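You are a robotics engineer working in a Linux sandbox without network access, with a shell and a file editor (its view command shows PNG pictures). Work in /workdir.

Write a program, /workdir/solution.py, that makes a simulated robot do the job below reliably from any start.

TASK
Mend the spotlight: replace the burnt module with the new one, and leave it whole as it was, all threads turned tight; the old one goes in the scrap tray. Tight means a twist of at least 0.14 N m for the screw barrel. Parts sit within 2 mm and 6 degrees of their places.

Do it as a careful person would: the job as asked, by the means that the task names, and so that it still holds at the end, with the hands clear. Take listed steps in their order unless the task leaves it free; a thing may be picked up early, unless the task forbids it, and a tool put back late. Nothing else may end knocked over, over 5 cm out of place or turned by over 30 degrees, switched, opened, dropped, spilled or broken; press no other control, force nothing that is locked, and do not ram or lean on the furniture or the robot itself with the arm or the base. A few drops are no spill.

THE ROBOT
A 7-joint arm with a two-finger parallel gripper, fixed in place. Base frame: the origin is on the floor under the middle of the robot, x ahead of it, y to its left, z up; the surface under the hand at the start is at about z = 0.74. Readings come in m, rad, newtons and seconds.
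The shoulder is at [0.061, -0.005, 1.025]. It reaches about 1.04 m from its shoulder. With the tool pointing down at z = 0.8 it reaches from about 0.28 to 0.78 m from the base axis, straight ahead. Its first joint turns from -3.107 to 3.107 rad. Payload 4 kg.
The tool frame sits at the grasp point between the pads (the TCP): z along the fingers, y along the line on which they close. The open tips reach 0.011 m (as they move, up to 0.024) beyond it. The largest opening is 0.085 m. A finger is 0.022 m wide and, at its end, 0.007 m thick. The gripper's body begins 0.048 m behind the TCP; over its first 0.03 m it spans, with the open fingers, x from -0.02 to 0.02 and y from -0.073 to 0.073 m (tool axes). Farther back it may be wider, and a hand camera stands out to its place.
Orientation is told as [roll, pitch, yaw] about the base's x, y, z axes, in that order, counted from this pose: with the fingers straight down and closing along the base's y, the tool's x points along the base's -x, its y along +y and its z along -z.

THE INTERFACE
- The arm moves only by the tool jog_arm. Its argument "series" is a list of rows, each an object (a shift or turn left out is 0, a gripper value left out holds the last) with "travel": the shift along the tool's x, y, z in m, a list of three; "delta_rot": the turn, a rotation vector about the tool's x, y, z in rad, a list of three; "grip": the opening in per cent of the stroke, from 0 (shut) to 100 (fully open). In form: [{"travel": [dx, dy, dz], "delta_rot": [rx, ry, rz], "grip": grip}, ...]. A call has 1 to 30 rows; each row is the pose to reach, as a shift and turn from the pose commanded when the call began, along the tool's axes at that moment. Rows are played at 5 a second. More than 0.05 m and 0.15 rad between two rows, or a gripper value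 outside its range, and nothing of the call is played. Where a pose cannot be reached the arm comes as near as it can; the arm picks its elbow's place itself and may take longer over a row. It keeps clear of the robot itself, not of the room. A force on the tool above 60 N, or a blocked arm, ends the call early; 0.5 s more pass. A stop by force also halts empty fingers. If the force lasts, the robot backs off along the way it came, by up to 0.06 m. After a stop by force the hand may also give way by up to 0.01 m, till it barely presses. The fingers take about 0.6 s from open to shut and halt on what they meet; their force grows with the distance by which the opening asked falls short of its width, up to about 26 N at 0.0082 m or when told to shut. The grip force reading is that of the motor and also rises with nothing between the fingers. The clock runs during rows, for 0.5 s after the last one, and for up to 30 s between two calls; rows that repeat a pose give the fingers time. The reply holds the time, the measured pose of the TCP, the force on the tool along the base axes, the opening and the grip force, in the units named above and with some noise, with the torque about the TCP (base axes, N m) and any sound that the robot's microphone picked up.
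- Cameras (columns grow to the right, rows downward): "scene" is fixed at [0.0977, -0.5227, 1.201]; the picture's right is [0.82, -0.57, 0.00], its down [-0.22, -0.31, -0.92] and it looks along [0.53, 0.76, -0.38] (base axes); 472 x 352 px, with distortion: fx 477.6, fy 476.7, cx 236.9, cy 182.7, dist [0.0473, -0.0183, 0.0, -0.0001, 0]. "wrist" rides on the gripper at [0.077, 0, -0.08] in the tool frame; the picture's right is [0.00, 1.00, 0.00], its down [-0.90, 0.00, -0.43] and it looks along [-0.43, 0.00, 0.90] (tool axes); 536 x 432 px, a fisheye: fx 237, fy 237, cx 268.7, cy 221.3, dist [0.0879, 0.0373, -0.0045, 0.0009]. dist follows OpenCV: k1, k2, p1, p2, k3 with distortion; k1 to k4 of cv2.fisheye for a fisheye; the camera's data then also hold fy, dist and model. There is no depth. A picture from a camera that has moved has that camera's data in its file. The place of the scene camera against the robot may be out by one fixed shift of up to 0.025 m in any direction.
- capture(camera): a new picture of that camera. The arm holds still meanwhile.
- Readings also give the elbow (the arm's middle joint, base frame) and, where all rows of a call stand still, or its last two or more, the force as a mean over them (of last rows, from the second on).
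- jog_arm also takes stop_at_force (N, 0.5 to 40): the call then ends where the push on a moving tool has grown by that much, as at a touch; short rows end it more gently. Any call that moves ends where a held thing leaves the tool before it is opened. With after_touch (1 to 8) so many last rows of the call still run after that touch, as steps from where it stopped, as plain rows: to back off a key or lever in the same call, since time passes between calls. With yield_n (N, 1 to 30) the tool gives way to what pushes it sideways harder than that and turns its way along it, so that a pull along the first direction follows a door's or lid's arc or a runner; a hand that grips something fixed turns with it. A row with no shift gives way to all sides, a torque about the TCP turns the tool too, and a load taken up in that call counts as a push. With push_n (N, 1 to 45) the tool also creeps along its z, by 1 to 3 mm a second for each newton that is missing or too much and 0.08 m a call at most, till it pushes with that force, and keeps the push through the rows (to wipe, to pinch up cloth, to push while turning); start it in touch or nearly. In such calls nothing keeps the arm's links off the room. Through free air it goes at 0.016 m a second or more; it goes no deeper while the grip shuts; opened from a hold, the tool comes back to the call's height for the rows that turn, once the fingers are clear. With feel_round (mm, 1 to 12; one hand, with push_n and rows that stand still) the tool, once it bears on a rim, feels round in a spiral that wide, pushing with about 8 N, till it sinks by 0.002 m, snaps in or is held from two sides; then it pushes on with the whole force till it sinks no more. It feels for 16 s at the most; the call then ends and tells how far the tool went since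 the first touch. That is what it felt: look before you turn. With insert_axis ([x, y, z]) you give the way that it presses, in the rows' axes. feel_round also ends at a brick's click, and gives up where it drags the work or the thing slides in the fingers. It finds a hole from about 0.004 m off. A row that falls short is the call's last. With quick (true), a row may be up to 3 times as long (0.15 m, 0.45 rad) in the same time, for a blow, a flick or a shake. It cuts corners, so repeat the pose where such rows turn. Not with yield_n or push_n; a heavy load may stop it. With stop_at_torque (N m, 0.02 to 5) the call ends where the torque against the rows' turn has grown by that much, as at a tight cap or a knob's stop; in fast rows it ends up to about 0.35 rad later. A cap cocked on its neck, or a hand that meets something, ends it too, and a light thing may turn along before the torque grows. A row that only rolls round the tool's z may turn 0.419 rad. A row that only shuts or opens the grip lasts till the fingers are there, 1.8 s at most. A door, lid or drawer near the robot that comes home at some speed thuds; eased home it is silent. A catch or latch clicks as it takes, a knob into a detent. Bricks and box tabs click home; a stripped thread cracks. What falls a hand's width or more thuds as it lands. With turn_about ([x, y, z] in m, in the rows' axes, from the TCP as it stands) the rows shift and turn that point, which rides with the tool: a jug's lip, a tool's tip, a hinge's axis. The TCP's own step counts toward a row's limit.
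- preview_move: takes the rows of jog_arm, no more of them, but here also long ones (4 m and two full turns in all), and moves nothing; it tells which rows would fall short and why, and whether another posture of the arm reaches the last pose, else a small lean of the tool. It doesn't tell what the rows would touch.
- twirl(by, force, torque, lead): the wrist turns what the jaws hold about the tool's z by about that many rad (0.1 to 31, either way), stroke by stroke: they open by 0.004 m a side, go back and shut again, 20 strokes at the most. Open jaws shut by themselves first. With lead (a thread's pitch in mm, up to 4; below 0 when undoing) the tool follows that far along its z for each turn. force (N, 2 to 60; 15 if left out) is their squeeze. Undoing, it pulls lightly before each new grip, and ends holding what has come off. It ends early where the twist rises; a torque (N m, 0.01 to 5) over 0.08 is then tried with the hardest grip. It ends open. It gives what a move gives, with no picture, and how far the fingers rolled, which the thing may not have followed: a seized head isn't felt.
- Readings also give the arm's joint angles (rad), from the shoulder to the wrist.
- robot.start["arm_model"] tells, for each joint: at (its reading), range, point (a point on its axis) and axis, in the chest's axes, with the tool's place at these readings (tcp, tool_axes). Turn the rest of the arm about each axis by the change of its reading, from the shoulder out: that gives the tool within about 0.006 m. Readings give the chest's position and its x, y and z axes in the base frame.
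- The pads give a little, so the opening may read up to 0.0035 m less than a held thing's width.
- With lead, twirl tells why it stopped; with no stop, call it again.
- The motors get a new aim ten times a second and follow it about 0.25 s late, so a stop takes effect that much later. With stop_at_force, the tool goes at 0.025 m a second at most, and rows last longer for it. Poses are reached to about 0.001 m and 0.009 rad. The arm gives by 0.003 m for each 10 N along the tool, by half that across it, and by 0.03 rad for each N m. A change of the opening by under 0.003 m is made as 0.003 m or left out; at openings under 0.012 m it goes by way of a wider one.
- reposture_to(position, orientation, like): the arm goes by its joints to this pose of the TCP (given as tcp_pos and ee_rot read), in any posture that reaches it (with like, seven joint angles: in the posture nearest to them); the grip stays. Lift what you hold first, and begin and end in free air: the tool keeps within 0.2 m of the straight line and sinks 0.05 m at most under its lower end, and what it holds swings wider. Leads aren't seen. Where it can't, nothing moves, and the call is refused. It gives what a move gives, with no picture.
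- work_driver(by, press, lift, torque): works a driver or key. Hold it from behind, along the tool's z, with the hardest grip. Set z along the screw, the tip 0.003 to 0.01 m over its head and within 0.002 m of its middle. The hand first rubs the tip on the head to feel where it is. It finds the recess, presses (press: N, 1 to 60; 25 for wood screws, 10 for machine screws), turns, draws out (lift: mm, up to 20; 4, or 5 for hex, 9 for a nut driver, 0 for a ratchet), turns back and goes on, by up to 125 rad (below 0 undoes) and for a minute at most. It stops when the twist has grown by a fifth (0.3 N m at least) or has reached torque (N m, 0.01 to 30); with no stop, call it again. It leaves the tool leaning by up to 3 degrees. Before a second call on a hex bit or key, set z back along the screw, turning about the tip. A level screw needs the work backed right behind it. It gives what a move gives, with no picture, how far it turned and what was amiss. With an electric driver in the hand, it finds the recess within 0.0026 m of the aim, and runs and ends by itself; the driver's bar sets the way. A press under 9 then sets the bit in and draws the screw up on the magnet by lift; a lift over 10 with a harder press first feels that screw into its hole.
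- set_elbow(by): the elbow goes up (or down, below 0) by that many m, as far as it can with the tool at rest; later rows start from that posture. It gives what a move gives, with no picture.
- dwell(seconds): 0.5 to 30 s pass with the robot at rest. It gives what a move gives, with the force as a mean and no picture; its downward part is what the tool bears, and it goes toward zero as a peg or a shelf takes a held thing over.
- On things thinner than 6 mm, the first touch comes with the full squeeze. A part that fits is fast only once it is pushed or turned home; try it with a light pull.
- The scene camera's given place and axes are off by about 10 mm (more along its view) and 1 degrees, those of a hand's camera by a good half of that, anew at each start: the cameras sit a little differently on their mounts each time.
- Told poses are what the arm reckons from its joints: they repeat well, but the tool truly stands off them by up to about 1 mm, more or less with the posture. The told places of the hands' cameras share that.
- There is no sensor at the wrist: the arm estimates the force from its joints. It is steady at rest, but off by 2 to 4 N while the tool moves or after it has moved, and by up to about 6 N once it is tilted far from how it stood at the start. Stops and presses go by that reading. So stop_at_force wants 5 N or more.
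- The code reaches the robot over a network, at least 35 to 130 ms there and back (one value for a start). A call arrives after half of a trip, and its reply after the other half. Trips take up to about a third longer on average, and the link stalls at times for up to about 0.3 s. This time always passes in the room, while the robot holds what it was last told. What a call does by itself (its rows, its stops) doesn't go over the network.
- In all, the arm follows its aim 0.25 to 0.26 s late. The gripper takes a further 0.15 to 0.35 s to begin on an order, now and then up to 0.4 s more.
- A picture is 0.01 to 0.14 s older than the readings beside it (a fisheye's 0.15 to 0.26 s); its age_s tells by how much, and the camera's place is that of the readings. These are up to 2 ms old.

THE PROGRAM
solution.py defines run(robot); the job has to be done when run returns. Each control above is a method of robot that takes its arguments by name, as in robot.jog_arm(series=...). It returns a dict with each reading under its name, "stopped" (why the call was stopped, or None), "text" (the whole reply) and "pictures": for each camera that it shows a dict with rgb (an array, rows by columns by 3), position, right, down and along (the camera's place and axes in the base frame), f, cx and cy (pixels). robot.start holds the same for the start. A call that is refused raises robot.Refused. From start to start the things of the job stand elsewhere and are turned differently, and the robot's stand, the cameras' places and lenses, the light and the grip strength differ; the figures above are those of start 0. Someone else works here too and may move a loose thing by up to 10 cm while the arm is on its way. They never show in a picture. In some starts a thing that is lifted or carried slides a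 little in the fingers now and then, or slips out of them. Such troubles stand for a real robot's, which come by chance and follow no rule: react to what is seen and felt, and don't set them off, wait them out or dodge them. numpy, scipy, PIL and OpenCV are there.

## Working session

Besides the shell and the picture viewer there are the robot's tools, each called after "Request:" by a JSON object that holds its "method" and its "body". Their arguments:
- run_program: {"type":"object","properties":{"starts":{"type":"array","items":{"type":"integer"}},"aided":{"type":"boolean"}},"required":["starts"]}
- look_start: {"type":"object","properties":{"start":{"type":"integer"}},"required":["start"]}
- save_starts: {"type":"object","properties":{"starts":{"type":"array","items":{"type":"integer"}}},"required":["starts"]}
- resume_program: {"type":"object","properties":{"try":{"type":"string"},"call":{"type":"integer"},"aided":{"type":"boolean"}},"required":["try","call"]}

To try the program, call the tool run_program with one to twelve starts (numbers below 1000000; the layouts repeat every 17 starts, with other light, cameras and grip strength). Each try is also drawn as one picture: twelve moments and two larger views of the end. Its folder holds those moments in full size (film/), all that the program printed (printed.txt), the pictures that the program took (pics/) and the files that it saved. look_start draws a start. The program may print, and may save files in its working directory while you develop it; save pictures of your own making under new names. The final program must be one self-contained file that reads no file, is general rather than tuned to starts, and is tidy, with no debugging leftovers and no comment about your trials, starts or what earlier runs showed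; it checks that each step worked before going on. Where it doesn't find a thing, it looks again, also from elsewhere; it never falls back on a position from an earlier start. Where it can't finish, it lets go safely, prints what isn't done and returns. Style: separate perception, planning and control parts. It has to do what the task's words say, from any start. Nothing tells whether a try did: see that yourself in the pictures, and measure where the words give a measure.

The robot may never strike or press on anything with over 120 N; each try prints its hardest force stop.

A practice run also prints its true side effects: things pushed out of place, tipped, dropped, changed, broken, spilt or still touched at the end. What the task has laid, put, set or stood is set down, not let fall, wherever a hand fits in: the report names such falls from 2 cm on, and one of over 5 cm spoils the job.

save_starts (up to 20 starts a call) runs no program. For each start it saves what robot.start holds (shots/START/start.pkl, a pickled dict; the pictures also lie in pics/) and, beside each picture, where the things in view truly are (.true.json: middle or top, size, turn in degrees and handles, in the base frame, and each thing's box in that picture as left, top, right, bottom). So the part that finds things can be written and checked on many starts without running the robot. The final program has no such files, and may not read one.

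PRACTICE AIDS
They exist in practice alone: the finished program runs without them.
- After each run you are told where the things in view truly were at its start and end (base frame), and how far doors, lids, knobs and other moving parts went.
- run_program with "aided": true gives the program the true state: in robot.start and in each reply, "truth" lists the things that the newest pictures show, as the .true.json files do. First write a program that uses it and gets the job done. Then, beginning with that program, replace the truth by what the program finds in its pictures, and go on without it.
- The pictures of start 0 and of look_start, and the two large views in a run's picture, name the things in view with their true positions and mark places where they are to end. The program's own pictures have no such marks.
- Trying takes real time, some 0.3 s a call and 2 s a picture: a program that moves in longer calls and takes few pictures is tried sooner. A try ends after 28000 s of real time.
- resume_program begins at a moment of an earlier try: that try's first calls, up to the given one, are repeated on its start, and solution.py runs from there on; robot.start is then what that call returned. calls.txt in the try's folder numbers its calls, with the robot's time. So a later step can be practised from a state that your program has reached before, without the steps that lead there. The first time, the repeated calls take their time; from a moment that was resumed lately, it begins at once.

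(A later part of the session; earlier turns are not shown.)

View /workdir/v/a.png

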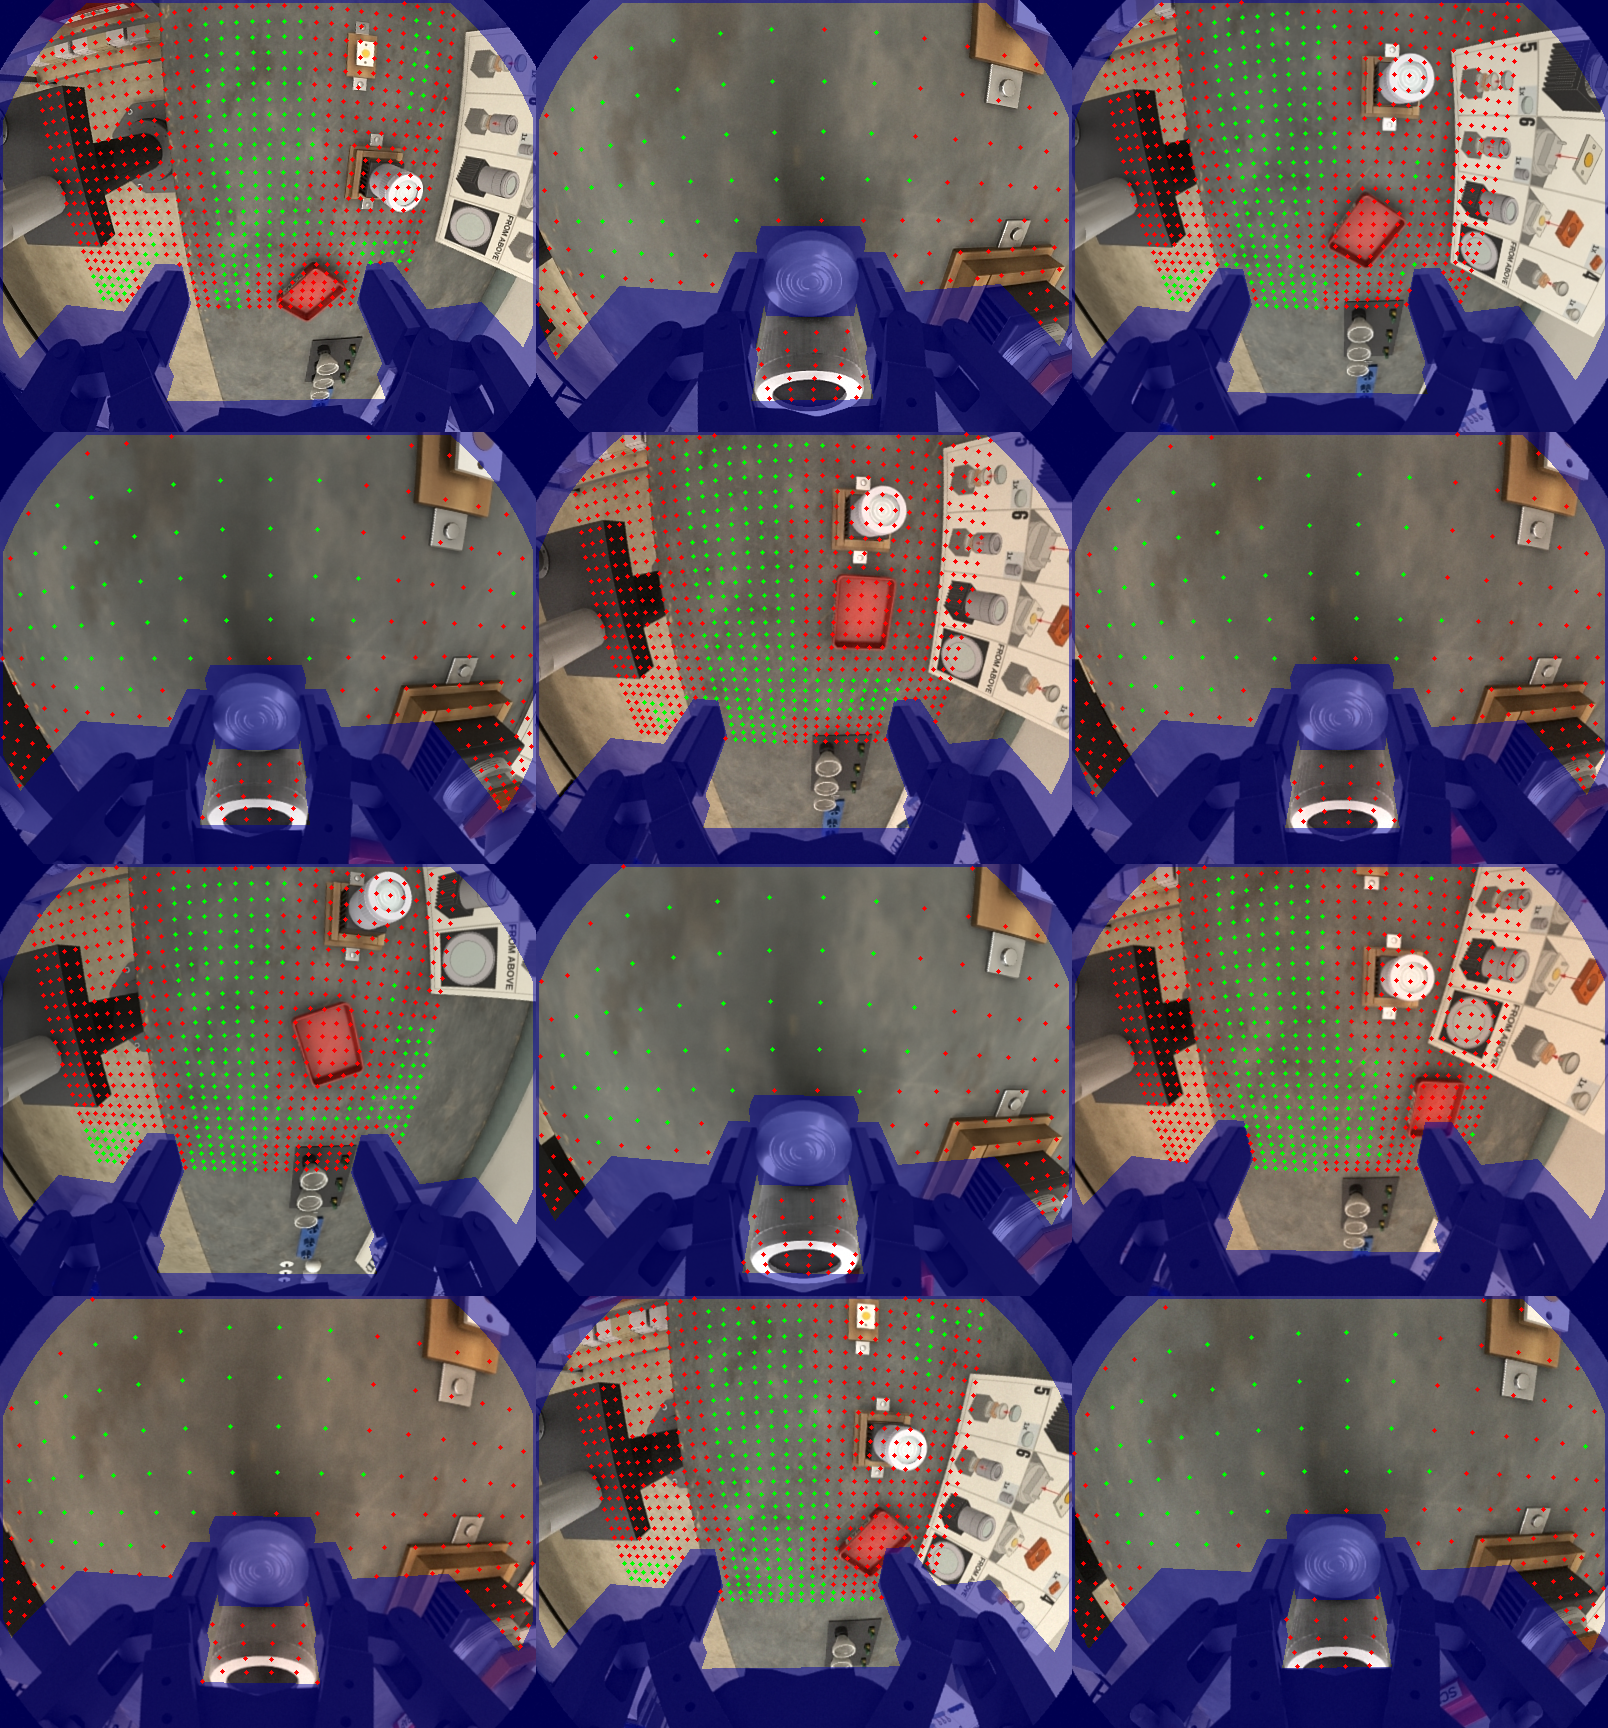

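```bash
cd /workdir && cat build.sh && cat src/a_head.py src/b_perception.py
```

```text
#!/bin/sh
cd /workdir; cat src/a_head.py src/b_perception.py src/c_planning.py src/d_control.py > clean.py
cp clean.py solution.py
[ "$1" = final ] || cat src/z_debug.py >> solution.py
[ -n "$2" ] && cat $2 >> solution.py
python3 -m py_compile solution.py && wc -l solution.py
"""Mend the spotlight: take it apart, swap the burnt module for the new one, and rebuild it.

The file has five parts: geometry, descriptions of the things and the hand, perception (edge
models fitted to wrist pictures), planning (where to look, grip and park), and control (arm
motions, checked skills and the job itself). Units are metres, radians, newtons and seconds.
"""
from dataclasses import dataclass

import cv2
import numpy as np
from scipy.spatial.transform import Rotation


# =================================================================================================
# Geometry
# =================================================================================================

def turn(x=0.0, y=0.0, z=0.0):
    """The rotation matrix of a rotation vector."""
    return cv2.Rodrigues(np.array([x, y, z], float))[0]


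def unit(vectors):
    return vectors / (np.linalg.norm(vectors, axis=-1, keepdims=True) + 1e-12)


def apart(a, b):
    """The horizontal distance between points."""
    return np.linalg.norm(np.asarray(a)[..., :2] - np.asarray(b)[..., :2], axis=-1)


class Pose:
    """A rigid placement: position p and rotation matrix R."""

    def __init__(self, p=(0.0, 0.0, 0.0), R=np.eye(3)):
        self.p = np.array(p, float)
        self.R = np.array(R, float)

    def __matmul__(self, other):
        return Pose(self.apply(other.p), self.R @ other.R)

    def inverse(self):
        return Pose(-self.R.T @ self.p, self.R.T)

    def apply(self, points):
        return points @ self.R.T + self.p

    def nudged(self, shift=(0.0, 0.0, 0.0), rotation=(0.0, 0.0, 0.0)):
        """Shifted and turned along its own axes."""
        return self @ Pose(shift, turn(*rotation))

    def shifted(self, x=0.0, y=0.0, z=0.0):
        """Shifted along the axes of the frame that it is given in."""
        return Pose(self.p + (x, y, z), self.R)

    def at_height(self, z):
        return self.shifted(z=z - self.z)

    def step_to(self, other):
        """The shift and rotation vector, in its own axes, that lead to another pose."""
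        step = self.inverse() @ other
        return step.p, Rotation.from_matrix(step.R).as_rotvec()

    @property
    def z(self):
        return self.p[2]

    @property
    def yaw(self):
        return np.arctan2(-self.R[0, 1], self.R[1, 1])

    @property
    def tilt(self):
        return np.arccos(np.clip(self.R[2, 2], -1.0, 1.0))


def upright(place, z, yaw):
    return Pose((place[0], place[1], z), turn(z=yaw))


# =================================================================================================
# The things and the hand
# =================================================================================================

class Outline:
    """Points on the edges of a solid.

    Each has a tangent, the normals of the two faces that meet there, and a shade: 1 where the
    inner side is known to be the lighter one, -1 for the outer side, 0 if it can be either.
    """

    def __init__(self, *pieces):
        self.points, self.tangents, self.faces, self.shades = map(np.concatenate, zip(*pieces))


def level_edge(points, outward, hole=False, thin=False, under=False, shade=0):
    """A piece of outline where a top face (or an underside) meets a wall.

    The edge of a thin plate counts only where its wall is out of sight, for the two edges of
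    that wall can't be told apart.
    """
    cap = np.tile([0.0, 0.0, -1.0 if under else 1.0], (len(points), 1))
    faces = [0.45 * cap - outward] * 2 if thin else [cap, cap if hole else outward]
    return points, np.cross(cap, outward), np.stack(faces, axis=1), np.full(len(points), shade)


def spokes(count):
    angles = np.arange(count) * 2 * np.pi / count
    return np.column_stack([np.cos(angles), np.sin(angles), np.zeros(count)])


def corners(x, y, z=0.0):
    return np.array([[x, y, z], [-x, y, z], [-x, -y, z], [x, -y, z]])


def ring(radius, z=0.0, x=0.0, **kind):
    outward = spokes(int(np.clip(radius * 3500, 12, 64)))
    return level_edge(outward * radius + (x, 0.0, z), outward, **kind)


def frame(length, width, z=0.0, trim=0.06, **kind):
    """A rectangle, without the given share of each side at its corners."""
    ends = corners(length / 2, width / 2, z)
    shares = np.linspace(trim, 1 - trim, 14)[:, None]
    points = np.vstack([a + (b - a) * shares for a, b in zip(ends, np.roll(ends, -1, axis=0))])
    return level_edge(points, np.repeat(np.roll(spokes(4), -1, axis=0), len(shares), axis=0), **kind)


def pin_holes(z=0.0, under=False):
    return [ring(0.002, z, x, hole=True, under=under) for x in (0.014, -0.014)]


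def stroke(start, end, count):
    """A straight piece of outline that is seen from every side."""
    tangent = unit(np.subtract(end, start))
    return (np.linspace(start, end, count), np.tile(tangent, (count, 1)),
            np.tile([[1.0, 0.0, 0.0], [-1.0, 0.0, 0.0]], (count, 1, 1)), np.zeros(count))


@dataclass(frozen=True)
class Colour:
    """Ranges of hue (degrees, -90 to 270), saturation and value."""
    hue: tuple = (-90, 270)
    saturation: tuple = (0.0, 1.0)
    value: tuple = (0.0, 1.0)


@dataclass(frozen=True, eq=False)
class Thing:
    """Something to be seen. Its frame sits in the middle of its top, x along its length."""
    name: str
    outline: Outline
    colour: Colour
    probes: np.ndarray          # points that show this colour
    length: float = 0.0
    width: float = 0.0          # across the jaws
    height: float = 0.0
    level: float = 0.0          # of its top over the bench, when it is in its place
    grip: float = 0.0           # how far below its top the finger tips take it
    entry: float = 0.0          # how far over its seat it first meets the lamp

    @property
    def is_round(self):
        return self.length == self.width

    @property
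    def box(self):
        return np.vstack([corners(self.length / 2, self.width / 2, z) for z in (0.0, -self.height)])


PALE = Colour(saturation=(0.0, 0.3), value=(0.22, 1.0))

BARREL = Thing(
    "screw barrel",
    Outline(ring(0.0276, thin=True), ring(0.0194, hole=True), ring(0.029, -0.066, under=True)),
    PALE, spokes(8) * 0.024, 0.058, 0.058, 0.066, level=0.122, grip=0.04, entry=0.058)
LENS = Thing(
    "frosted lens",
    Outline(ring(0.0233), ring(0.0234, -0.009, under=True)),
    PALE, np.vstack([spokes(8) * 0.019, spokes(4) * 0.008]), 0.047, 0.047, 0.013,
    level=0.118, grip=0.0075, entry=0.004)
CUP = Thing(
    "reflector cup",
    Outline(ring(0.0231, shade=1), ring(0.0209, hole=True, shade=-1)),
    Colour(), spokes(4) * 0.022, 0.046, 0.046, 0.031, level=0.109, grip=0.012, entry=0.007)
CLAMP = Thing(
    "module clamp",
    Outline(frame(0.038, 0.03), ring(0.0091, hole=True), *pin_holes(),
            frame(0.038, 0.03, -0.009, under=True)),
    Colour((12, 30), (0.42, 1.0), (0.25, 1.0)), corners(0.013, 0.01), 0.038, 0.03, 0.009,
    level=0.085, grip=0.0075, entry=0.006)
OLD_MODULE = Thing(
    "burnt module",
    Outline(frame(0.038, 0.028, thin=True), *pin_holes()),
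    Colour((18, 50), (0.22, 0.65), (0.12, 0.85)), corners(0.0155, 0.0105), 0.038, 0.028, 0.003,
    level=0.076, grip=0.006)
NEW_MODULE = Thing(
    "new module",
    Outline(frame(0.038, 0.028, thin=True), ring(0.0068, 0.0004, hole=True), *pin_holes()),
    Colour((30, 65), (0.4, 1.0), (0.3, 1.0)), spokes(4) * 0.002, 0.038, 0.028, 0.003,
    level=0.076, grip=0.006, entry=0.009)
BODY = Thing(
    "spotlight body",
    Outline(ring(0.0242, shade=1), frame(0.061, 0.061, -0.0072, trim=0.1)),
    Colour(), corners(0.025, 0.025, -0.007), 0.062, 0.062, 0.058, level=0.0635)
TRAY = Thing(
    "scrap tray",
    Outline(frame(0.1266, 0.096, -0.0015, trim=0.12)),
    Colour((-15, 14), (0.35, 1.0), (0.15, 1.0)), corners(0.035, 0.025, -0.013), 0.13, 0.1, 0.03,
    level=0.03)

STAND_LEVEL = 0.021     # the top of the new module over the bench, on its stand
PIN_LEVEL = 0.082
TRAY_FLOOR = 0.005
THREAD_LENGTH = 0.0045
THREAD_PITCH = 0.0015

# The silhouette of the fully opened pads, in the tool frame.
FINGERS = Thing(
    "fingers",
    Outline(*[stroke(np.multiply(start, (1, side, 1)), np.multiply(end, (1, side, 1)), count)
              for side in (1, -1) for start, end, count in (
                  ((0.00983, 0.04406, 0.00927), (0.01034, 0.04782, 0.00880), 8),
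                  ((0.01095, 0.04921, 0.00697), (0.01062, 0.04957, 0.00108), 6),
                  ((0.00571, 0.04292, 0.01171), (-0.00643, 0.04280, 0.01146), 10),
                  ((-0.01104, 0.04276, 0.00325), (-0.01060, 0.04252, -0.02004), 16))]),
    Colour(value=(0.0, 0.3)), np.vstack([corners(0.004, 0.043, z) for z in (0.004, -0.012)]))

FULLY_OPEN = 0.085
WORK_YAW = -np.pi / 2                           # leaves the wrist room to roll either way
FINGERS_DOWN = np.diag([-1.0, 1.0, -1.0])       # the tool's axes at roll, pitch and yaw 0
GIVEN_CAMERA = Pose((0.077, 0.0, -0.0798), turn(y=-np.arcsin(0.43)) @ turn(z=np.pi / 2))


def tip_reach(opening):
    """How far the finger tips stand beyond the TCP; they swing on links as the jaws shut."""
    return np.sqrt(0.0575 ** 2 - (opening / 2 - 0.0055) ** 2) - 0.033


def hand_boxes(opening):
    """The corners of boxes round the pads, the links and the palm, in the tool frame."""
    tip, inner = tip_reach(opening), opening / 2
    spans = [((-0.04, 0.0), (-0.045, 0.045), (-0.07, -0.046))]
    for side in (1, -1):
        spans.append(((-0.012, 0.012), (side * inner, side * (inner + 0.013)), (tip - 0.04, tip)))
        spans.append(((-0.02, 0.018), (side * inner, side * 0.075), (-0.07, tip - 0.036)))
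    return [np.array([(x, y, z) for x in xs for y in ys for z in zs]) for xs, ys, zs in spans]


# =================================================================================================
# Perception
# =================================================================================================

# How far a fit may stray from its guess: shifts and turns along the thing's own axes.
ON_LEVEL = (0.01, 0.01, 0.0007, 0.0, 0.0, 0.3)
UPRIGHT = (0.01, 0.01, 0.005, 0.0, 0.0, 0.3)
FREE = (0.01, 0.01, 0.01, 0.2, 0.2, 0.3)
FIRMLY_HELD = (0.0004, 0.0003, 0.0006, 0.003, 0.003, 0.01)
SLID_STRAIGHT = (0.0003, 0.0003, 0.005, 0.003, 0.005, 0.01)
SLID = (0.005, 0.0003, 0.005, 0.003, 0.05, 0.01)

RECOGNISED = 0.62       # the share of an outline that has to lie on edges of the picture


class Picture:
    """A fisheye picture of the wrist camera, with the tool's pose at that moment."""

    def __init__(self, data, tool):
        self.image = cv2.GaussianBlur(np.asarray(data["rgb"], np.float32), (0, 0), 0.6)
        self.hsv = cv2.cvtColor(np.minimum(self.image / 255, 1), cv2.COLOR_RGB2HSV)
        self.hsv[..., 0] = (self.hsv[..., 0] + 90) % 360 - 90
        self.glare = cv2.erode(self.image.mean(axis=2), np.ones((3, 3), np.uint8)) > 238
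        self.grain = self._edge_directions()
        self.focus = np.array([data["f"], data["fy"]])
        self.centre = np.array([data["cx"], data["cy"]])
        self.bend = np.append(np.asarray(data["dist"])[::-1], 1.0)
        axes = np.column_stack([data["right"], data["down"], data["along"]])
        camera = Pose(data["position"], Rotation.from_matrix(axes).as_matrix())
        by_camera = camera @ GIVEN_CAMERA.inverse()
        self.tool = Pose((by_camera.p + 2 * tool.p) / 3, by_camera.R)

    def _edge_directions(self):
        """For each pixel, the cosine and sine of twice its edge's angle, faded where it is faint."""
        dx, dy = (cv2.Sobel(self.image, cv2.CV_32F, *order) / 8 for order in ((1, 0), (0, 1)))
        xx, yy, xy = (dx * dx).mean(axis=2), (dy * dy).mean(axis=2), (dx * dy).mean(axis=2)
        return cv2.GaussianBlur(np.dstack([xx - yy, 2 * xy]) / (xx + yy + 25)[..., None], (0, 0), 1.0)

    def project(self, points):
        """The pixels of points in the camera's frame."""
        off_axis = np.hypot(points[..., 0], points[..., 1]) + 1e-9
        angle = np.arctan2(off_axis, points[..., 2])
        scale = angle * np.polyval(self.bend, angle ** 2) / off_axis
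        return points[..., :2] * scale[..., None] * self.focus + self.centre

    def rays(self, pixels):
        """The directions of pixels in the camera's frame."""
        flat = (pixels - self.centre) / self.focus
        angles = np.linspace(0.0, 1.5, 200)
        angle = np.interp(np.linalg.norm(flat, axis=1), angles * np.polyval(self.bend, angles ** 2), angles)
        return np.column_stack([unit(flat) * np.sin(angle)[:, None], np.cos(angle)])

    def nearest_edges(self, pixels, normals, shades, reach):
        """For each pixel: how far along its normal the likeliest edge lies, and its contrast."""
        steps = np.arange(-reach - 1.5, reach + 1.51, 0.5)
        lines = pixels[:, None] + steps[:, None] * normals[:, None]
        along = (normals[:, ::-1] * (1, -1))[:, None]
        profiles = np.array([cv2.remap(self.image, (lines + side * along).astype(np.float32), None,
                                       cv2.INTER_CUBIC) for side in (-0.8, 0.0, 0.8)])
        fall = (profiles[:, :, :-2] - profiles[:, :, 2:]).mean(axis=0)
        contrast = np.sqrt((fall ** 2).mean(axis=2)) * (fall.mean(axis=2) * shades[:, None] >= 0)
        askew = np.sqrt(((profiles[0] - profiles[2])[:, 2:-2] ** 2).mean(axis=2)) / 1.6
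        before, here, after = contrast[:, :-2], contrast[:, 1:-1], contrast[:, 2:]
        steps = steps[2:-2]
        peaks = (here >= before) & (here > after) & (askew < 0.4 * here + 0.5)
        merit = peaks * here / (here + 8) * np.exp(-(steps / reach) ** 2 / 2)
        best = np.arange(len(pixels)), merit.argmax(axis=1)
        curve = np.minimum(before[best] - 2 * here[best] + after[best], -1e-6)
        fraction = np.clip((before[best] - after[best]) / curve, -1, 1) / 4
        return steps[best[1]] + fraction, here[best] * (merit[best] > 0)


def look_up(image, pixels):
    """The image's values at the nearest pixels."""
    columns = np.clip(np.rint(pixels[..., 0]), 0, image.shape[1] - 1).astype(int)
    rows = np.clip(np.rint(pixels[..., 1]), 0, image.shape[0] - 1).astype(int)
    return image[rows, columns]


class View:
    """A picture with the camera's pose in some frame, and boxes that block its sight."""

    def __init__(self, picture, camera, blinds=()):
        self.picture, self.camera = picture, camera
        self.open = np.zeros(picture.image.shape[:2], np.uint8)
        cv2.circle(self.open, tuple(int(c) for c in picture.centre), int(1.2 * picture.focus[0]), 1, -1)
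        self.open[:3] = self.open[-3:] = self.open[:, :3] = self.open[:, -3:] = 0
        for box in blinds:
            between = (box[:, None] + box[None]).reshape(-1, 3) / 2
            cv2.fillConvexPoly(self.open, cv2.convexHull(np.rint(self.project(between)).astype(np.int32)), 0)

    def project(self, points):
        return self.picture.project((points - self.camera.p) @ self.camera.R)

    def sees(self, pixels):
        return look_up(self.open, pixels) > 0

    def grid(self, z, pitch=2.0):
        """The points at height z that lie behind a grid of pixels."""
        rows, columns = self.open.shape
        pixels = np.mgrid[0:columns:pitch, 0:rows:pitch].reshape(2, -1).T
        rays = self.picture.rays(pixels[self.sees(pixels)]) @ self.camera.R.T
        rays = rays[rays[:, 2] < -0.35]
        return self.camera.p + rays * ((z - self.camera.z) / rays[:, 2:])

    def facing(self, outline, pose):
        """Which points of an outline lie on the side that is turned to the camera."""
        toward = unit(pose.inverse().apply(self.camera.p) - outline.points)
        return np.einsum("nfk,nk->nf", outline.faces, toward).max(axis=1) > 0.25

    def trace(self, points, tangents):
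        """The pixels of edge points, and the edge's outward normals in the picture."""
        pixels = self.project(points)
        along = self.project(points + 1e-4 * tangents) - pixels
        return pixels, unit(along[..., ::-1] * (-1, 1))

    def coloured(self, thing, rotation, places):
        """At which of the places the picture has the thing's colour."""
        pixels = self.project(places[:, None] + thing.probes @ rotation.T)
        low, high = np.transpose([thing.colour.hue, thing.colour.saturation, thing.colour.value])
        hsv = look_up(self.picture.hsv, pixels)
        return ((hsv >= low) & (hsv <= high)).all(axis=2).mean(axis=1) > 0.7

    def likeness(self, thing, rotation, places):
        """How well the picture's edges follow the thing's outline at each place, up to 1."""
        outline = thing.outline
        chosen = np.flatnonzero(self.facing(outline, Pose(places.mean(axis=0), rotation)))
        chosen = chosen[::max(1, len(chosen) // 40)]
        pixels, normals = self.trace(places[:, None] + outline.points[chosen] @ rotation.T,
                                     outline.tangents[chosen] @ rotation.T)
        grain, x, y = look_up(self.picture.grain, pixels), normals[..., 0], normals[..., 1]
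        return ((grain[..., 0] * (x * x - y * y) + grain[..., 1] * 2 * x * y) * self.sees(pixels)).mean(axis=1)

    def is_bare(self, centre, radius):
        """Whether a level disc is in sight and shows nothing but the plain grey bench."""
        steps = np.arange(-radius, radius + 1e-6, 0.002)
        x, y = np.meshgrid(steps, steps)
        pixels = self.project(np.dstack([x, y, 0 * x]) + centre)
        disc = np.hypot(x, y) <= radius
        seen = disc & (cv2.erode(look_up(self.open, pixels), np.ones((7, 7), np.uint8)) > 0)
        if seen.sum() < 0.6 * disc.sum():
            return False
        patch = np.log(cv2.GaussianBlur(look_up(self.picture.image, pixels), (0, 0), 1.0) + 10)
        steep = cv2.morphologyEx(patch, cv2.MORPH_GRADIENT, np.ones((3, 3), np.uint8)).max(axis=2)
        saturation = np.median(look_up(self.picture.hsv, pixels)[seen, 1])
        return (steep[seen] > 0.22).sum() < 6 and saturation < 0.3


@dataclass
class Match:
    pose: Pose
    support: float      # the share of the outline found, in the view that shows least of it


def fit(thing, views, guess, spread, reaches=(4.0, 2.5, 1.5, 1.5)):
    """Move a guessed pose until the thing's outline lies on the edges in all the views.

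    Beside the pose, the state holds a slight change of scale, so that edges that bloom don't
    pass for depth, and a slight shift of each view but the first, for the arm's own errors.
    """
    outline = thing.outline
    sigma = np.concatenate([spread, [0.008], [0.0, 0.0], np.full(2 * len(views) - 2, 0.7)])
    state = np.zeros(len(sigma))

    def placed(values):
        return guess.nudged(values[:3], values[3:6]).apply(outline.points * (1 + values[6]))

    for reach in reaches:
        pose, points = guess.nudged(state[:3], state[3:6]), placed(state)
        varied = np.array([placed(state[:7] + change) for change in 1e-5 * np.eye(7)])
        found = []
        for index, view in enumerate(views):
            own = slice(7 + 2 * index, 9 + 2 * index)
            facing = view.facing(outline, pose)
            pixels, normals = view.trace(points, outline.tangents @ pose.R.T)
            seen = facing & view.sees(pixels) & ~look_up(view.picture.glare, pixels)
            if seen.sum() <= 0.4 * facing.sum():
                return Match(guess, 0.0)
            pixels, normals = pixels[seen], normals[seen]
            slopes = np.zeros((len(pixels), len(state)))
            slopes[:, :7] = ((view.project(varied[:, seen]) - pixels) * normals).sum(axis=2).T / 1e-5
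            slopes[:, own] = normals
            edges = view.picture.nearest_edges(pixels + state[own], normals, outline.shades[seen], reach)
            found.append((slopes * sigma, *edges))
        step = robust_step(*map(np.concatenate, zip(*found)), state / np.maximum(sigma, 1e-12), reach)
        state += step * sigma
    support = min(np.mean((np.abs(offsets - slopes @ step) < 0.9) & (contrast > 3.5))
                  for slopes, offsets, contrast in found)
    plausible = abs(state[6]) < 0.03 and np.abs(state[7:]).max() < 4.0
    return Match(guess.nudged(state[:3], state[3:6]), support * plausible)


def robust_step(slopes, offsets, contrast, strayed, reach):
    """A least squares step, in sigmas, that heeds clear edges and ignores stray ones."""
    step = np.zeros(len(strayed))
    for tolerance in reach / np.array([1, 2, 3, 4, 4]):
        weights = 4 * contrast ** 2 / (contrast ** 2 + 36) / (1 + ((offsets - slopes @ step) / tolerance) ** 2)
        step = np.linalg.solve(slopes.T @ (slopes * weights[:, None]) + np.eye(len(step)),
                               slopes.T @ (weights * offsets) - strayed)
    return step


def search(thing, views, trials, spread, tries=5):
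    """The best match among trial poses, which come as pairs of a rotation and many places."""
    view, ranked = views[0], []
    for rotation, places in trials:
        places = places[view.coloured(thing, rotation, places)]
        if len(places):
            batches = np.array_split(places, len(places) // 4000 + 1)
            scores = np.concatenate([view.likeness(thing, rotation, batch) for batch in batches])
            for _ in range(tries):
                best = scores.argmax()
                ranked.append((scores[best], Pose(places[best], rotation)))
                scores[np.linalg.norm(places - places[best], axis=1) < 0.004] = 0.0
    ranked.sort(key=lambda entry: -entry[0])
    matches = [fit(thing, views, pose, spread) for score, pose in ranked[:tries] if score > 0.15]
    return max(matches, key=lambda match: match.support, default=Match(Pose(), 0.0))


def search_level(thing, views, z, near, radius, spread=UPRIGHT):
    """Look for a thing that stands upright with its top at about z, within a radius of a place."""
    places = views[0].grid(z)
    places = places[apart(places, near) < radius]
    yaws = [WORK_YAW] if thing.is_round else WORK_YAW + np.radians(np.arange(-90, 90, 7.5))
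    return search(thing, views, [(turn(z=yaw), places) for yaw in yaws], spread)


class Eye:
    """The wrist camera."""

    def __init__(self, robot):
        self.robot = robot
        self.mount = GIVEN_CAMERA

    def picture(self, tool):
        return Picture(self.robot.capture(camera="wrist")["pictures"]["wrist"], tool)

    def calibrate(self, pictures):
        """Find how the camera truly sits on the hand, from pictures of the open fingers."""
        views = [View(picture, GIVEN_CAMERA) for picture in pictures]
        places = np.mgrid[-14:15, -14:15, -14:15].reshape(3, -1).T * 0.0013
        match = search(FINGERS, views, [(np.eye(3), places)], (0.01, 0.01, 0.01, 0.01, 0.01, 0.01))
        if match.support > RECOGNISED:
            self.mount = match.pose.inverse() @ GIVEN_CAMERA
        return match.support > RECOGNISED

    def view(self, picture, opening, load=()):
        """A picture as a view of the room, past the hand and the box of what it holds."""
        blinds = [picture.tool.apply(box) for box in (*hand_boxes(opening), *load)]
        return View(picture, picture.tool @ self.mount, blinds)

    def find_in_hand(self, picture, part, expected):
        """The match of a part between the pads, in the tool frame, and whether it has slid."""
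        views = [View(picture, self.mount)]
        firm = fit(part, views, expected, FIRMLY_HELD, reaches=(2.5, 1.5, 1.5))
        in_place = np.linalg.norm(np.subtract(*views[0].project(np.array([firm.pose.p, expected.p])))) < 2.0
        if in_place and firm.support > 0.8:
            return firm, False
        places = np.mgrid[-18:19, 0:1, -24:40].reshape(3, -1).T * 0.0008 + expected.p
        trials = [(expected.R @ turn(y=pitch), places) for pitch in np.arange(-0.6, 0.61, 0.1)]
        slid = search(part, views, trials, SLID)
        if in_place and firm.support > slid.support - 0.1:
            return firm, False
        shift, rotation = expected.step_to(slid.pose)
        if abs(shift[0]) < 0.0013 and abs(rotation[1]) < 0.04:
            straight = fit(part, views, expected.nudged((0.0, 0.0, shift[2])), SLID_STRAIGHT)
            if straight.support > slid.support - 0.07:
                return straight, True
        return slid, True
```

```bash
cd /workdir && cat src/c_planning.py src/z_debug.py
```

```text
# =================================================================================================
# Planning
# =================================================================================================

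SHOULDER = np.array([0.06, 0.0, 1.025])
HAND_LENGTH = 0.3095            # from the wrist's bend to the TCP
ARM_LENGTH = 0.724              # from the shoulder to the wrist's bend, with the elbow still bent
LOOKOUT_Z = 1.08
LOOKOUTS = ((0.53, 0.2), (0.53, -0.05), (0.45, 0.42), (0.48, -0.3), (0.38, 0.1))
ANY_SPIN = np.radians(np.arange(0, 360, 10))
JAW_PLAY = 0.014                # how much wider than a part the jaws open round it


def pointing_down(place, z, yaw=WORK_YAW):
    return upright(place, z, yaw) @ Pose(R=FINGERS_DOWN)


def overreach(tool):
    """The horizontal shift by which a tool pose lies beyond the arm's reach."""
    arm = tool.p - HAND_LENGTH * tool.R[:, 2] - SHOULDER
    allowed = np.sqrt(max(ARM_LENGTH ** 2 - arm[2] ** 2, 0.0))
    return arm[:2] * max(0.0, 1 - allowed / np.linalg.norm(arm[:2]))


def pulled_in(tool):
    return tool.shifted(*-overreach(tool))


def wrist_allows(tool):
    """Whether the last joint keeps away from its stops, and near its usual angle."""
    roll = (np.arctan2(tool.p[1], tool.p[0]) - tool.yaw) % (2 * np.pi)
    return 0.25 < roll < 0.35 + np.pi


def leaned_to_reach(tool, pivot, axis):
    """The pose leaned about an axis through a point on its z by as little as it takes, or None."""
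    for lean in sorted(np.arange(-0.5, 0.51, 0.01), key=abs):
        leaned = tool.nudged((0.0, 0.0, pivot), lean * np.asarray(axis)).nudged((0.0, 0.0, -pivot))
        if not overreach(leaned.shifted(z=0.04)).any():
            return leaned
    return None


class World:
    """What is known of the bench and the things on it."""

    def __init__(self):
        self.bench_readings = []
        self.lamp = None            # the pose of the spotlight's body
        self.stack = [OLD_MODULE, CLAMP, CUP, LENS, BARREL]     # what sits on it, bottom up
        self.places = {}            # where each thing was last seen
        self.overviews = []

    @property
    def bench(self):
        return float(np.median(self.bench_readings)) if self.bench_readings else 0.74

    @property
    def lamp_top(self):
        return self.bench + max([PIN_LEVEL] + [part.level for part in self.stack])

    @property
    def skyline(self):
        """The height that clears everything, wherever the loose parts stand."""
        return max([self.lamp_top] + [pose.z for pose in self.places.values()])

    def seat(self, part):
        return self.lamp.at_height(self.bench + part.level)

    def on_lamp(self, pose):
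        return apart(pose.p, self.lamp.p) < 0.005 and pose.z > self.lamp.z

    def obstacles(self, without=None):
        """Upright cylinders round the known things: (middle, radius, top)."""
        found = [(self.lamp.p, 0.044, self.bench + 0.057), (self.lamp.p, 0.03, self.lamp_top),
                 (self.lamp.p, 0.062, self.bench + 0.02)]
        return found + [(pose.p, np.hypot(thing.length, 0.0 if thing.is_round else thing.width) / 2, pose.z)
                        for thing, pose in self.places.items() if thing is not without]

    def clearance(self, tool, opening, without=None):
        """The least gap between the hand with its camera and the known things."""
        finger = (0.0, opening / 2 + 0.008, tip_reach(opening) - 0.01)
        balls = [(finger, 0.012), ((0.0, opening / 2 + 0.02, -0.03), 0.02), ((0.0, 0.055, -0.06), 0.025)]
        balls += [(np.multiply(centre, (1, -1, 1)), size) for centre, size in balls]
        balls.append((GIVEN_CAMERA.p, 0.03))
        return min(max(apart(point, middle) - radius, point[2] - top) - size
                   for centre, size in balls for point in [tool.apply(np.array(centre))]
                   for middle, radius, top in self.obstacles(without))

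    def handiest(self, tools, opening, without):
        """Of some tool poses, the one with room round it that is nearest to the usual attitude."""
        def cost(tool):
            cramped = max(0.0, 0.008 - self.clearance(tool, opening, without))
            swing = np.linalg.norm(tool.step_to(pointing_down(tool.p, tool.z))[1])
            return 400 * cramped + swing + 3 * (np.pi - tool.tilt)
        return min((tool for tool in tools if tool and wrist_allows(tool)), key=cost, default=None)


def viewpoint(place, z):
    """The tool pose from which the camera looks almost straight down on a place."""
    return pointing_down(place, z).nudged((-0.062, 0.0, 0.0))


def plan_grip(world, part, pose):
    """The tool pose that takes a part across its width, or None if the arm can't get there."""
    tip = tip_reach(part.width)
    depth = min(part.grip, pose.z - world.bench - 0.0015)
    spins = WORK_YAW - pose.yaw + ANY_SPIN if part.is_round else (0.0, np.pi)
    tools = [leaned_to_reach(pose @ Pose((0.0, 0.0, tip - depth), turn(z=spin) @ FINGERS_DOWN), tip, (0, 1, 0))
             for spin in spins]
    return world.handiest(tools, part.width + JAW_PLAY, part)


def plan_setting(world, part, hold, goal, spins):
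    """The pose for a held part, turned about the vertical by one of the spins to suit the arm."""
    tools = [goal.nudged(rotation=(0.0, 0.0, spin)) @ hold.inverse() for spin in spins]
    tools = [tool for tool in tools if not overreach(tool.shifted(z=part.entry + 0.015)).any()]
    tool = world.handiest(tools, part.width + JAW_PLAY, part)
    return tool and tool @ hold


def plan_scrapping(world, hold):
    """The pose for the held old module on the middle of the tray's floor."""
    tray = world.places[TRAY]
    sideways = unit(np.cross(tray.p - SHOULDER, (0.0, 0.0, 1.0)))
    tools = [upright(tray.p, world.bench + TRAY_FLOOR + OLD_MODULE.height, yaw) @ hold.inverse()
             for yaw in WORK_YAW + ANY_SPIN]
    tools = [leaned_to_reach(tool, hold.z, sideways @ tool.R) for tool in tools]
    tool = world.handiest(tools, OLD_MODULE.width + JAW_PLAY, TRAY)
    return tool and tool @ hold


def parking_spots(world):
    """Bare spots on the robot's side of the lamp, well away from everything, the nearest first."""
    grid = np.mgrid[-0.4:0.4:0.015, -0.4:0.4:0.015].reshape(2, -1).T + world.lamp.p[:2]
    distance = apart(grid, SHOULDER)
    grid = grid[(distance > 0.33) & (distance < 0.66) & (grid[:, 0] < world.lamp.p[0] - 0.1)]
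    for middle, radius, _ in world.obstacles():
        grid = grid[apart(grid, middle) > radius + 0.085]
    for place in grid[np.argsort(apart(grid, world.lamp.p))]:
        spot = np.append(place, world.bench)
        if (any(view.is_bare(spot, 0.07) for view in world.overviews)
                and world.clearance(pointing_down(spot, world.bench + 0.025), FULLY_OPEN) > 0.012):
            yield spot


def seat_offsets():
    """Where round its measured seat a part is tried, in turn."""
    return np.vstack([np.zeros((1, 3)), spokes(4)[[0, 2, 1, 3]] * 0.001, spokes(6) * 0.002])




# ---- development harness
import pickle as _pk, traceback as _tb, functools as _ft
np.set_printoptions(precision=4,suppress=True,linewidth=250)
_F=open('log.txt','w'); _S={'t':0,'n':0,'pic':-1,'d':0}; _P=[]
def _log(*a): print(f"{_S['t']:6.1f} c{_S['n']:<4}"+' '*_S['d'],*a,file=_F,flush=True)
def _fmt(x):
    if isinstance(x,Pose): return f"<{x.p[0]*1000:.1f} {x.p[1]*1000:.1f} {x.p[2]*1000:.1f} y{np.degrees(x.yaw):.1f} t{np.degrees(x.tilt):.1f}>"
    if isinstance(x,Match): return f"{x.support:.2f}{_fmt(x.pose)}"
    if isinstance(x,Thing): return x.name
    if isinstance(x,View): return f"v{x.picture.n}"
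    if isinstance(x,Picture): return f"p{x.n}"
    if isinstance(x,(list,tuple)): return '('+' '.join(_fmt(y) for y in x[:4])+')' if len(x)<5 else '(..)'
    if isinstance(x,float): return f"{x:.4f}"
    if isinstance(x,(Mender,Eye,Arm,World)): return ''
    if callable(x): return getattr(x,'__name__','f')
    return str(x)
def _wrap(f,enter=False,quiet=False):
    @_ft.wraps(f)
    def g(*a,**k):
        if enter: _log('>',f.__name__,*map(_fmt,a)); _S['d']+=1
        try: r=f(*a,**k)
        except (Mishap,Failure) as e:
            if not hasattr(e,'logged'): e.logged=1; _log('!! RAISE',f.__name__,e)
            raise
        finally: _S['d']-=enter
        if r is not None or not enter: _log('=',f.__name__,*([] if enter else map(_fmt,a)),'->',_fmt(r))
        return r
    return g
for _n in ('search_level','search_fallen','search_askew','plan_grip','plan_setting','plan_scrapping'):
    if _n in globals(): globals()[_n]=_wrap(globals()[_n])
for _n,_f in list(vars(Mender).items()):
    if callable(_f) and _n not in('__init__','look','travel','clear_height','sightings'): setattr(Mender,_n,_wrap(_f,True))
Eye.find_in_hand=_wrap(Eye.find_in_hand); Arm.twist=_wrap(Arm.twist)
_cal=Eye.calibrate
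def _cal2(s,p):
    r=_cal(s,p); d=GIVEN_CAMERA.step_to(s.mount); _log('calibrate',r,d[0]*1000,np.degrees(d[1])); return r
Eye.calibrate=_cal2
_fit=fit
def fit(*a,**k):
    import sys
    r=_fit(*a,**k); fr=sys._getframe(1)
    while fr.f_code.co_name.startswith('<'): fr=fr.f_back
    if not fr.f_code.co_name.startswith(('search','find_in_hand')): _log('  fit',_fmt(a[0]),_fmt(a[1]),_fmt(a[2]),'->',_fmt(r))
    return r
_pic=Eye.picture
def _pic2(s,tool):
    p=_pic(s,tool); p.n=_S['pic']; _P[-1]['mount']=(s.mount.p,s.mount.R); return p
Eye.picture=_pic2
class _Robot:
    def __init__(s,r): s._r=r; s.start=r.start; s.Refused=r.Refused; s.last=r.start
    def __getattr__(s,name):
        def call(**k):
            r=getattr(s._r,name)(**k); _S['n']+=1
            if name=='capture':
                _S['pic']+=1; p=r['pictures'][k['camera']]; cv2.imwrite(f"p{_S['pic']:03d}.png",p['rgb'][:,:,::-1]); t=r.get('truth')
                _P.append({'cam':{a:b for a,b in p.items() if a!='rgb'},'last':{a:b for a,b in s.last.items() if a not in('pictures','truth')},'truth':t and {x['name']:x for x in (t['things'] if isinstance(t,dict) else t)}})
            else:
                s.last=r; _S['t']=r['time']
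                ex={a:b for a,b in k.items() if a!='series'}
                if ex or r['stopped'] or r.get('heard') or 'out of reach' in r['text'] or len(k.get('series',()))==1:
                    _log('   .',name,ex if name=='jog_arm' else '',np.array(r['tcp_pos'])*1000,r['ee_rot'],'F',r['force'],'T',r['torque'],'w',r['gripper_width'],r['finger_force'],'HEARD '+str(r['heard']) if r.get('heard') else '',(r['stopped'] or '')[:60],'OUT OF REACH'*('out of reach' in r['text']))
            return r
        return call
_run=run
def run(robot):
    try: _run(_Robot(robot))
    except Exception: _log('!! CRASH',_tb.format_exc()); raise
    finally: _pk.dump(_P,open('log.pkl','wb'))
```

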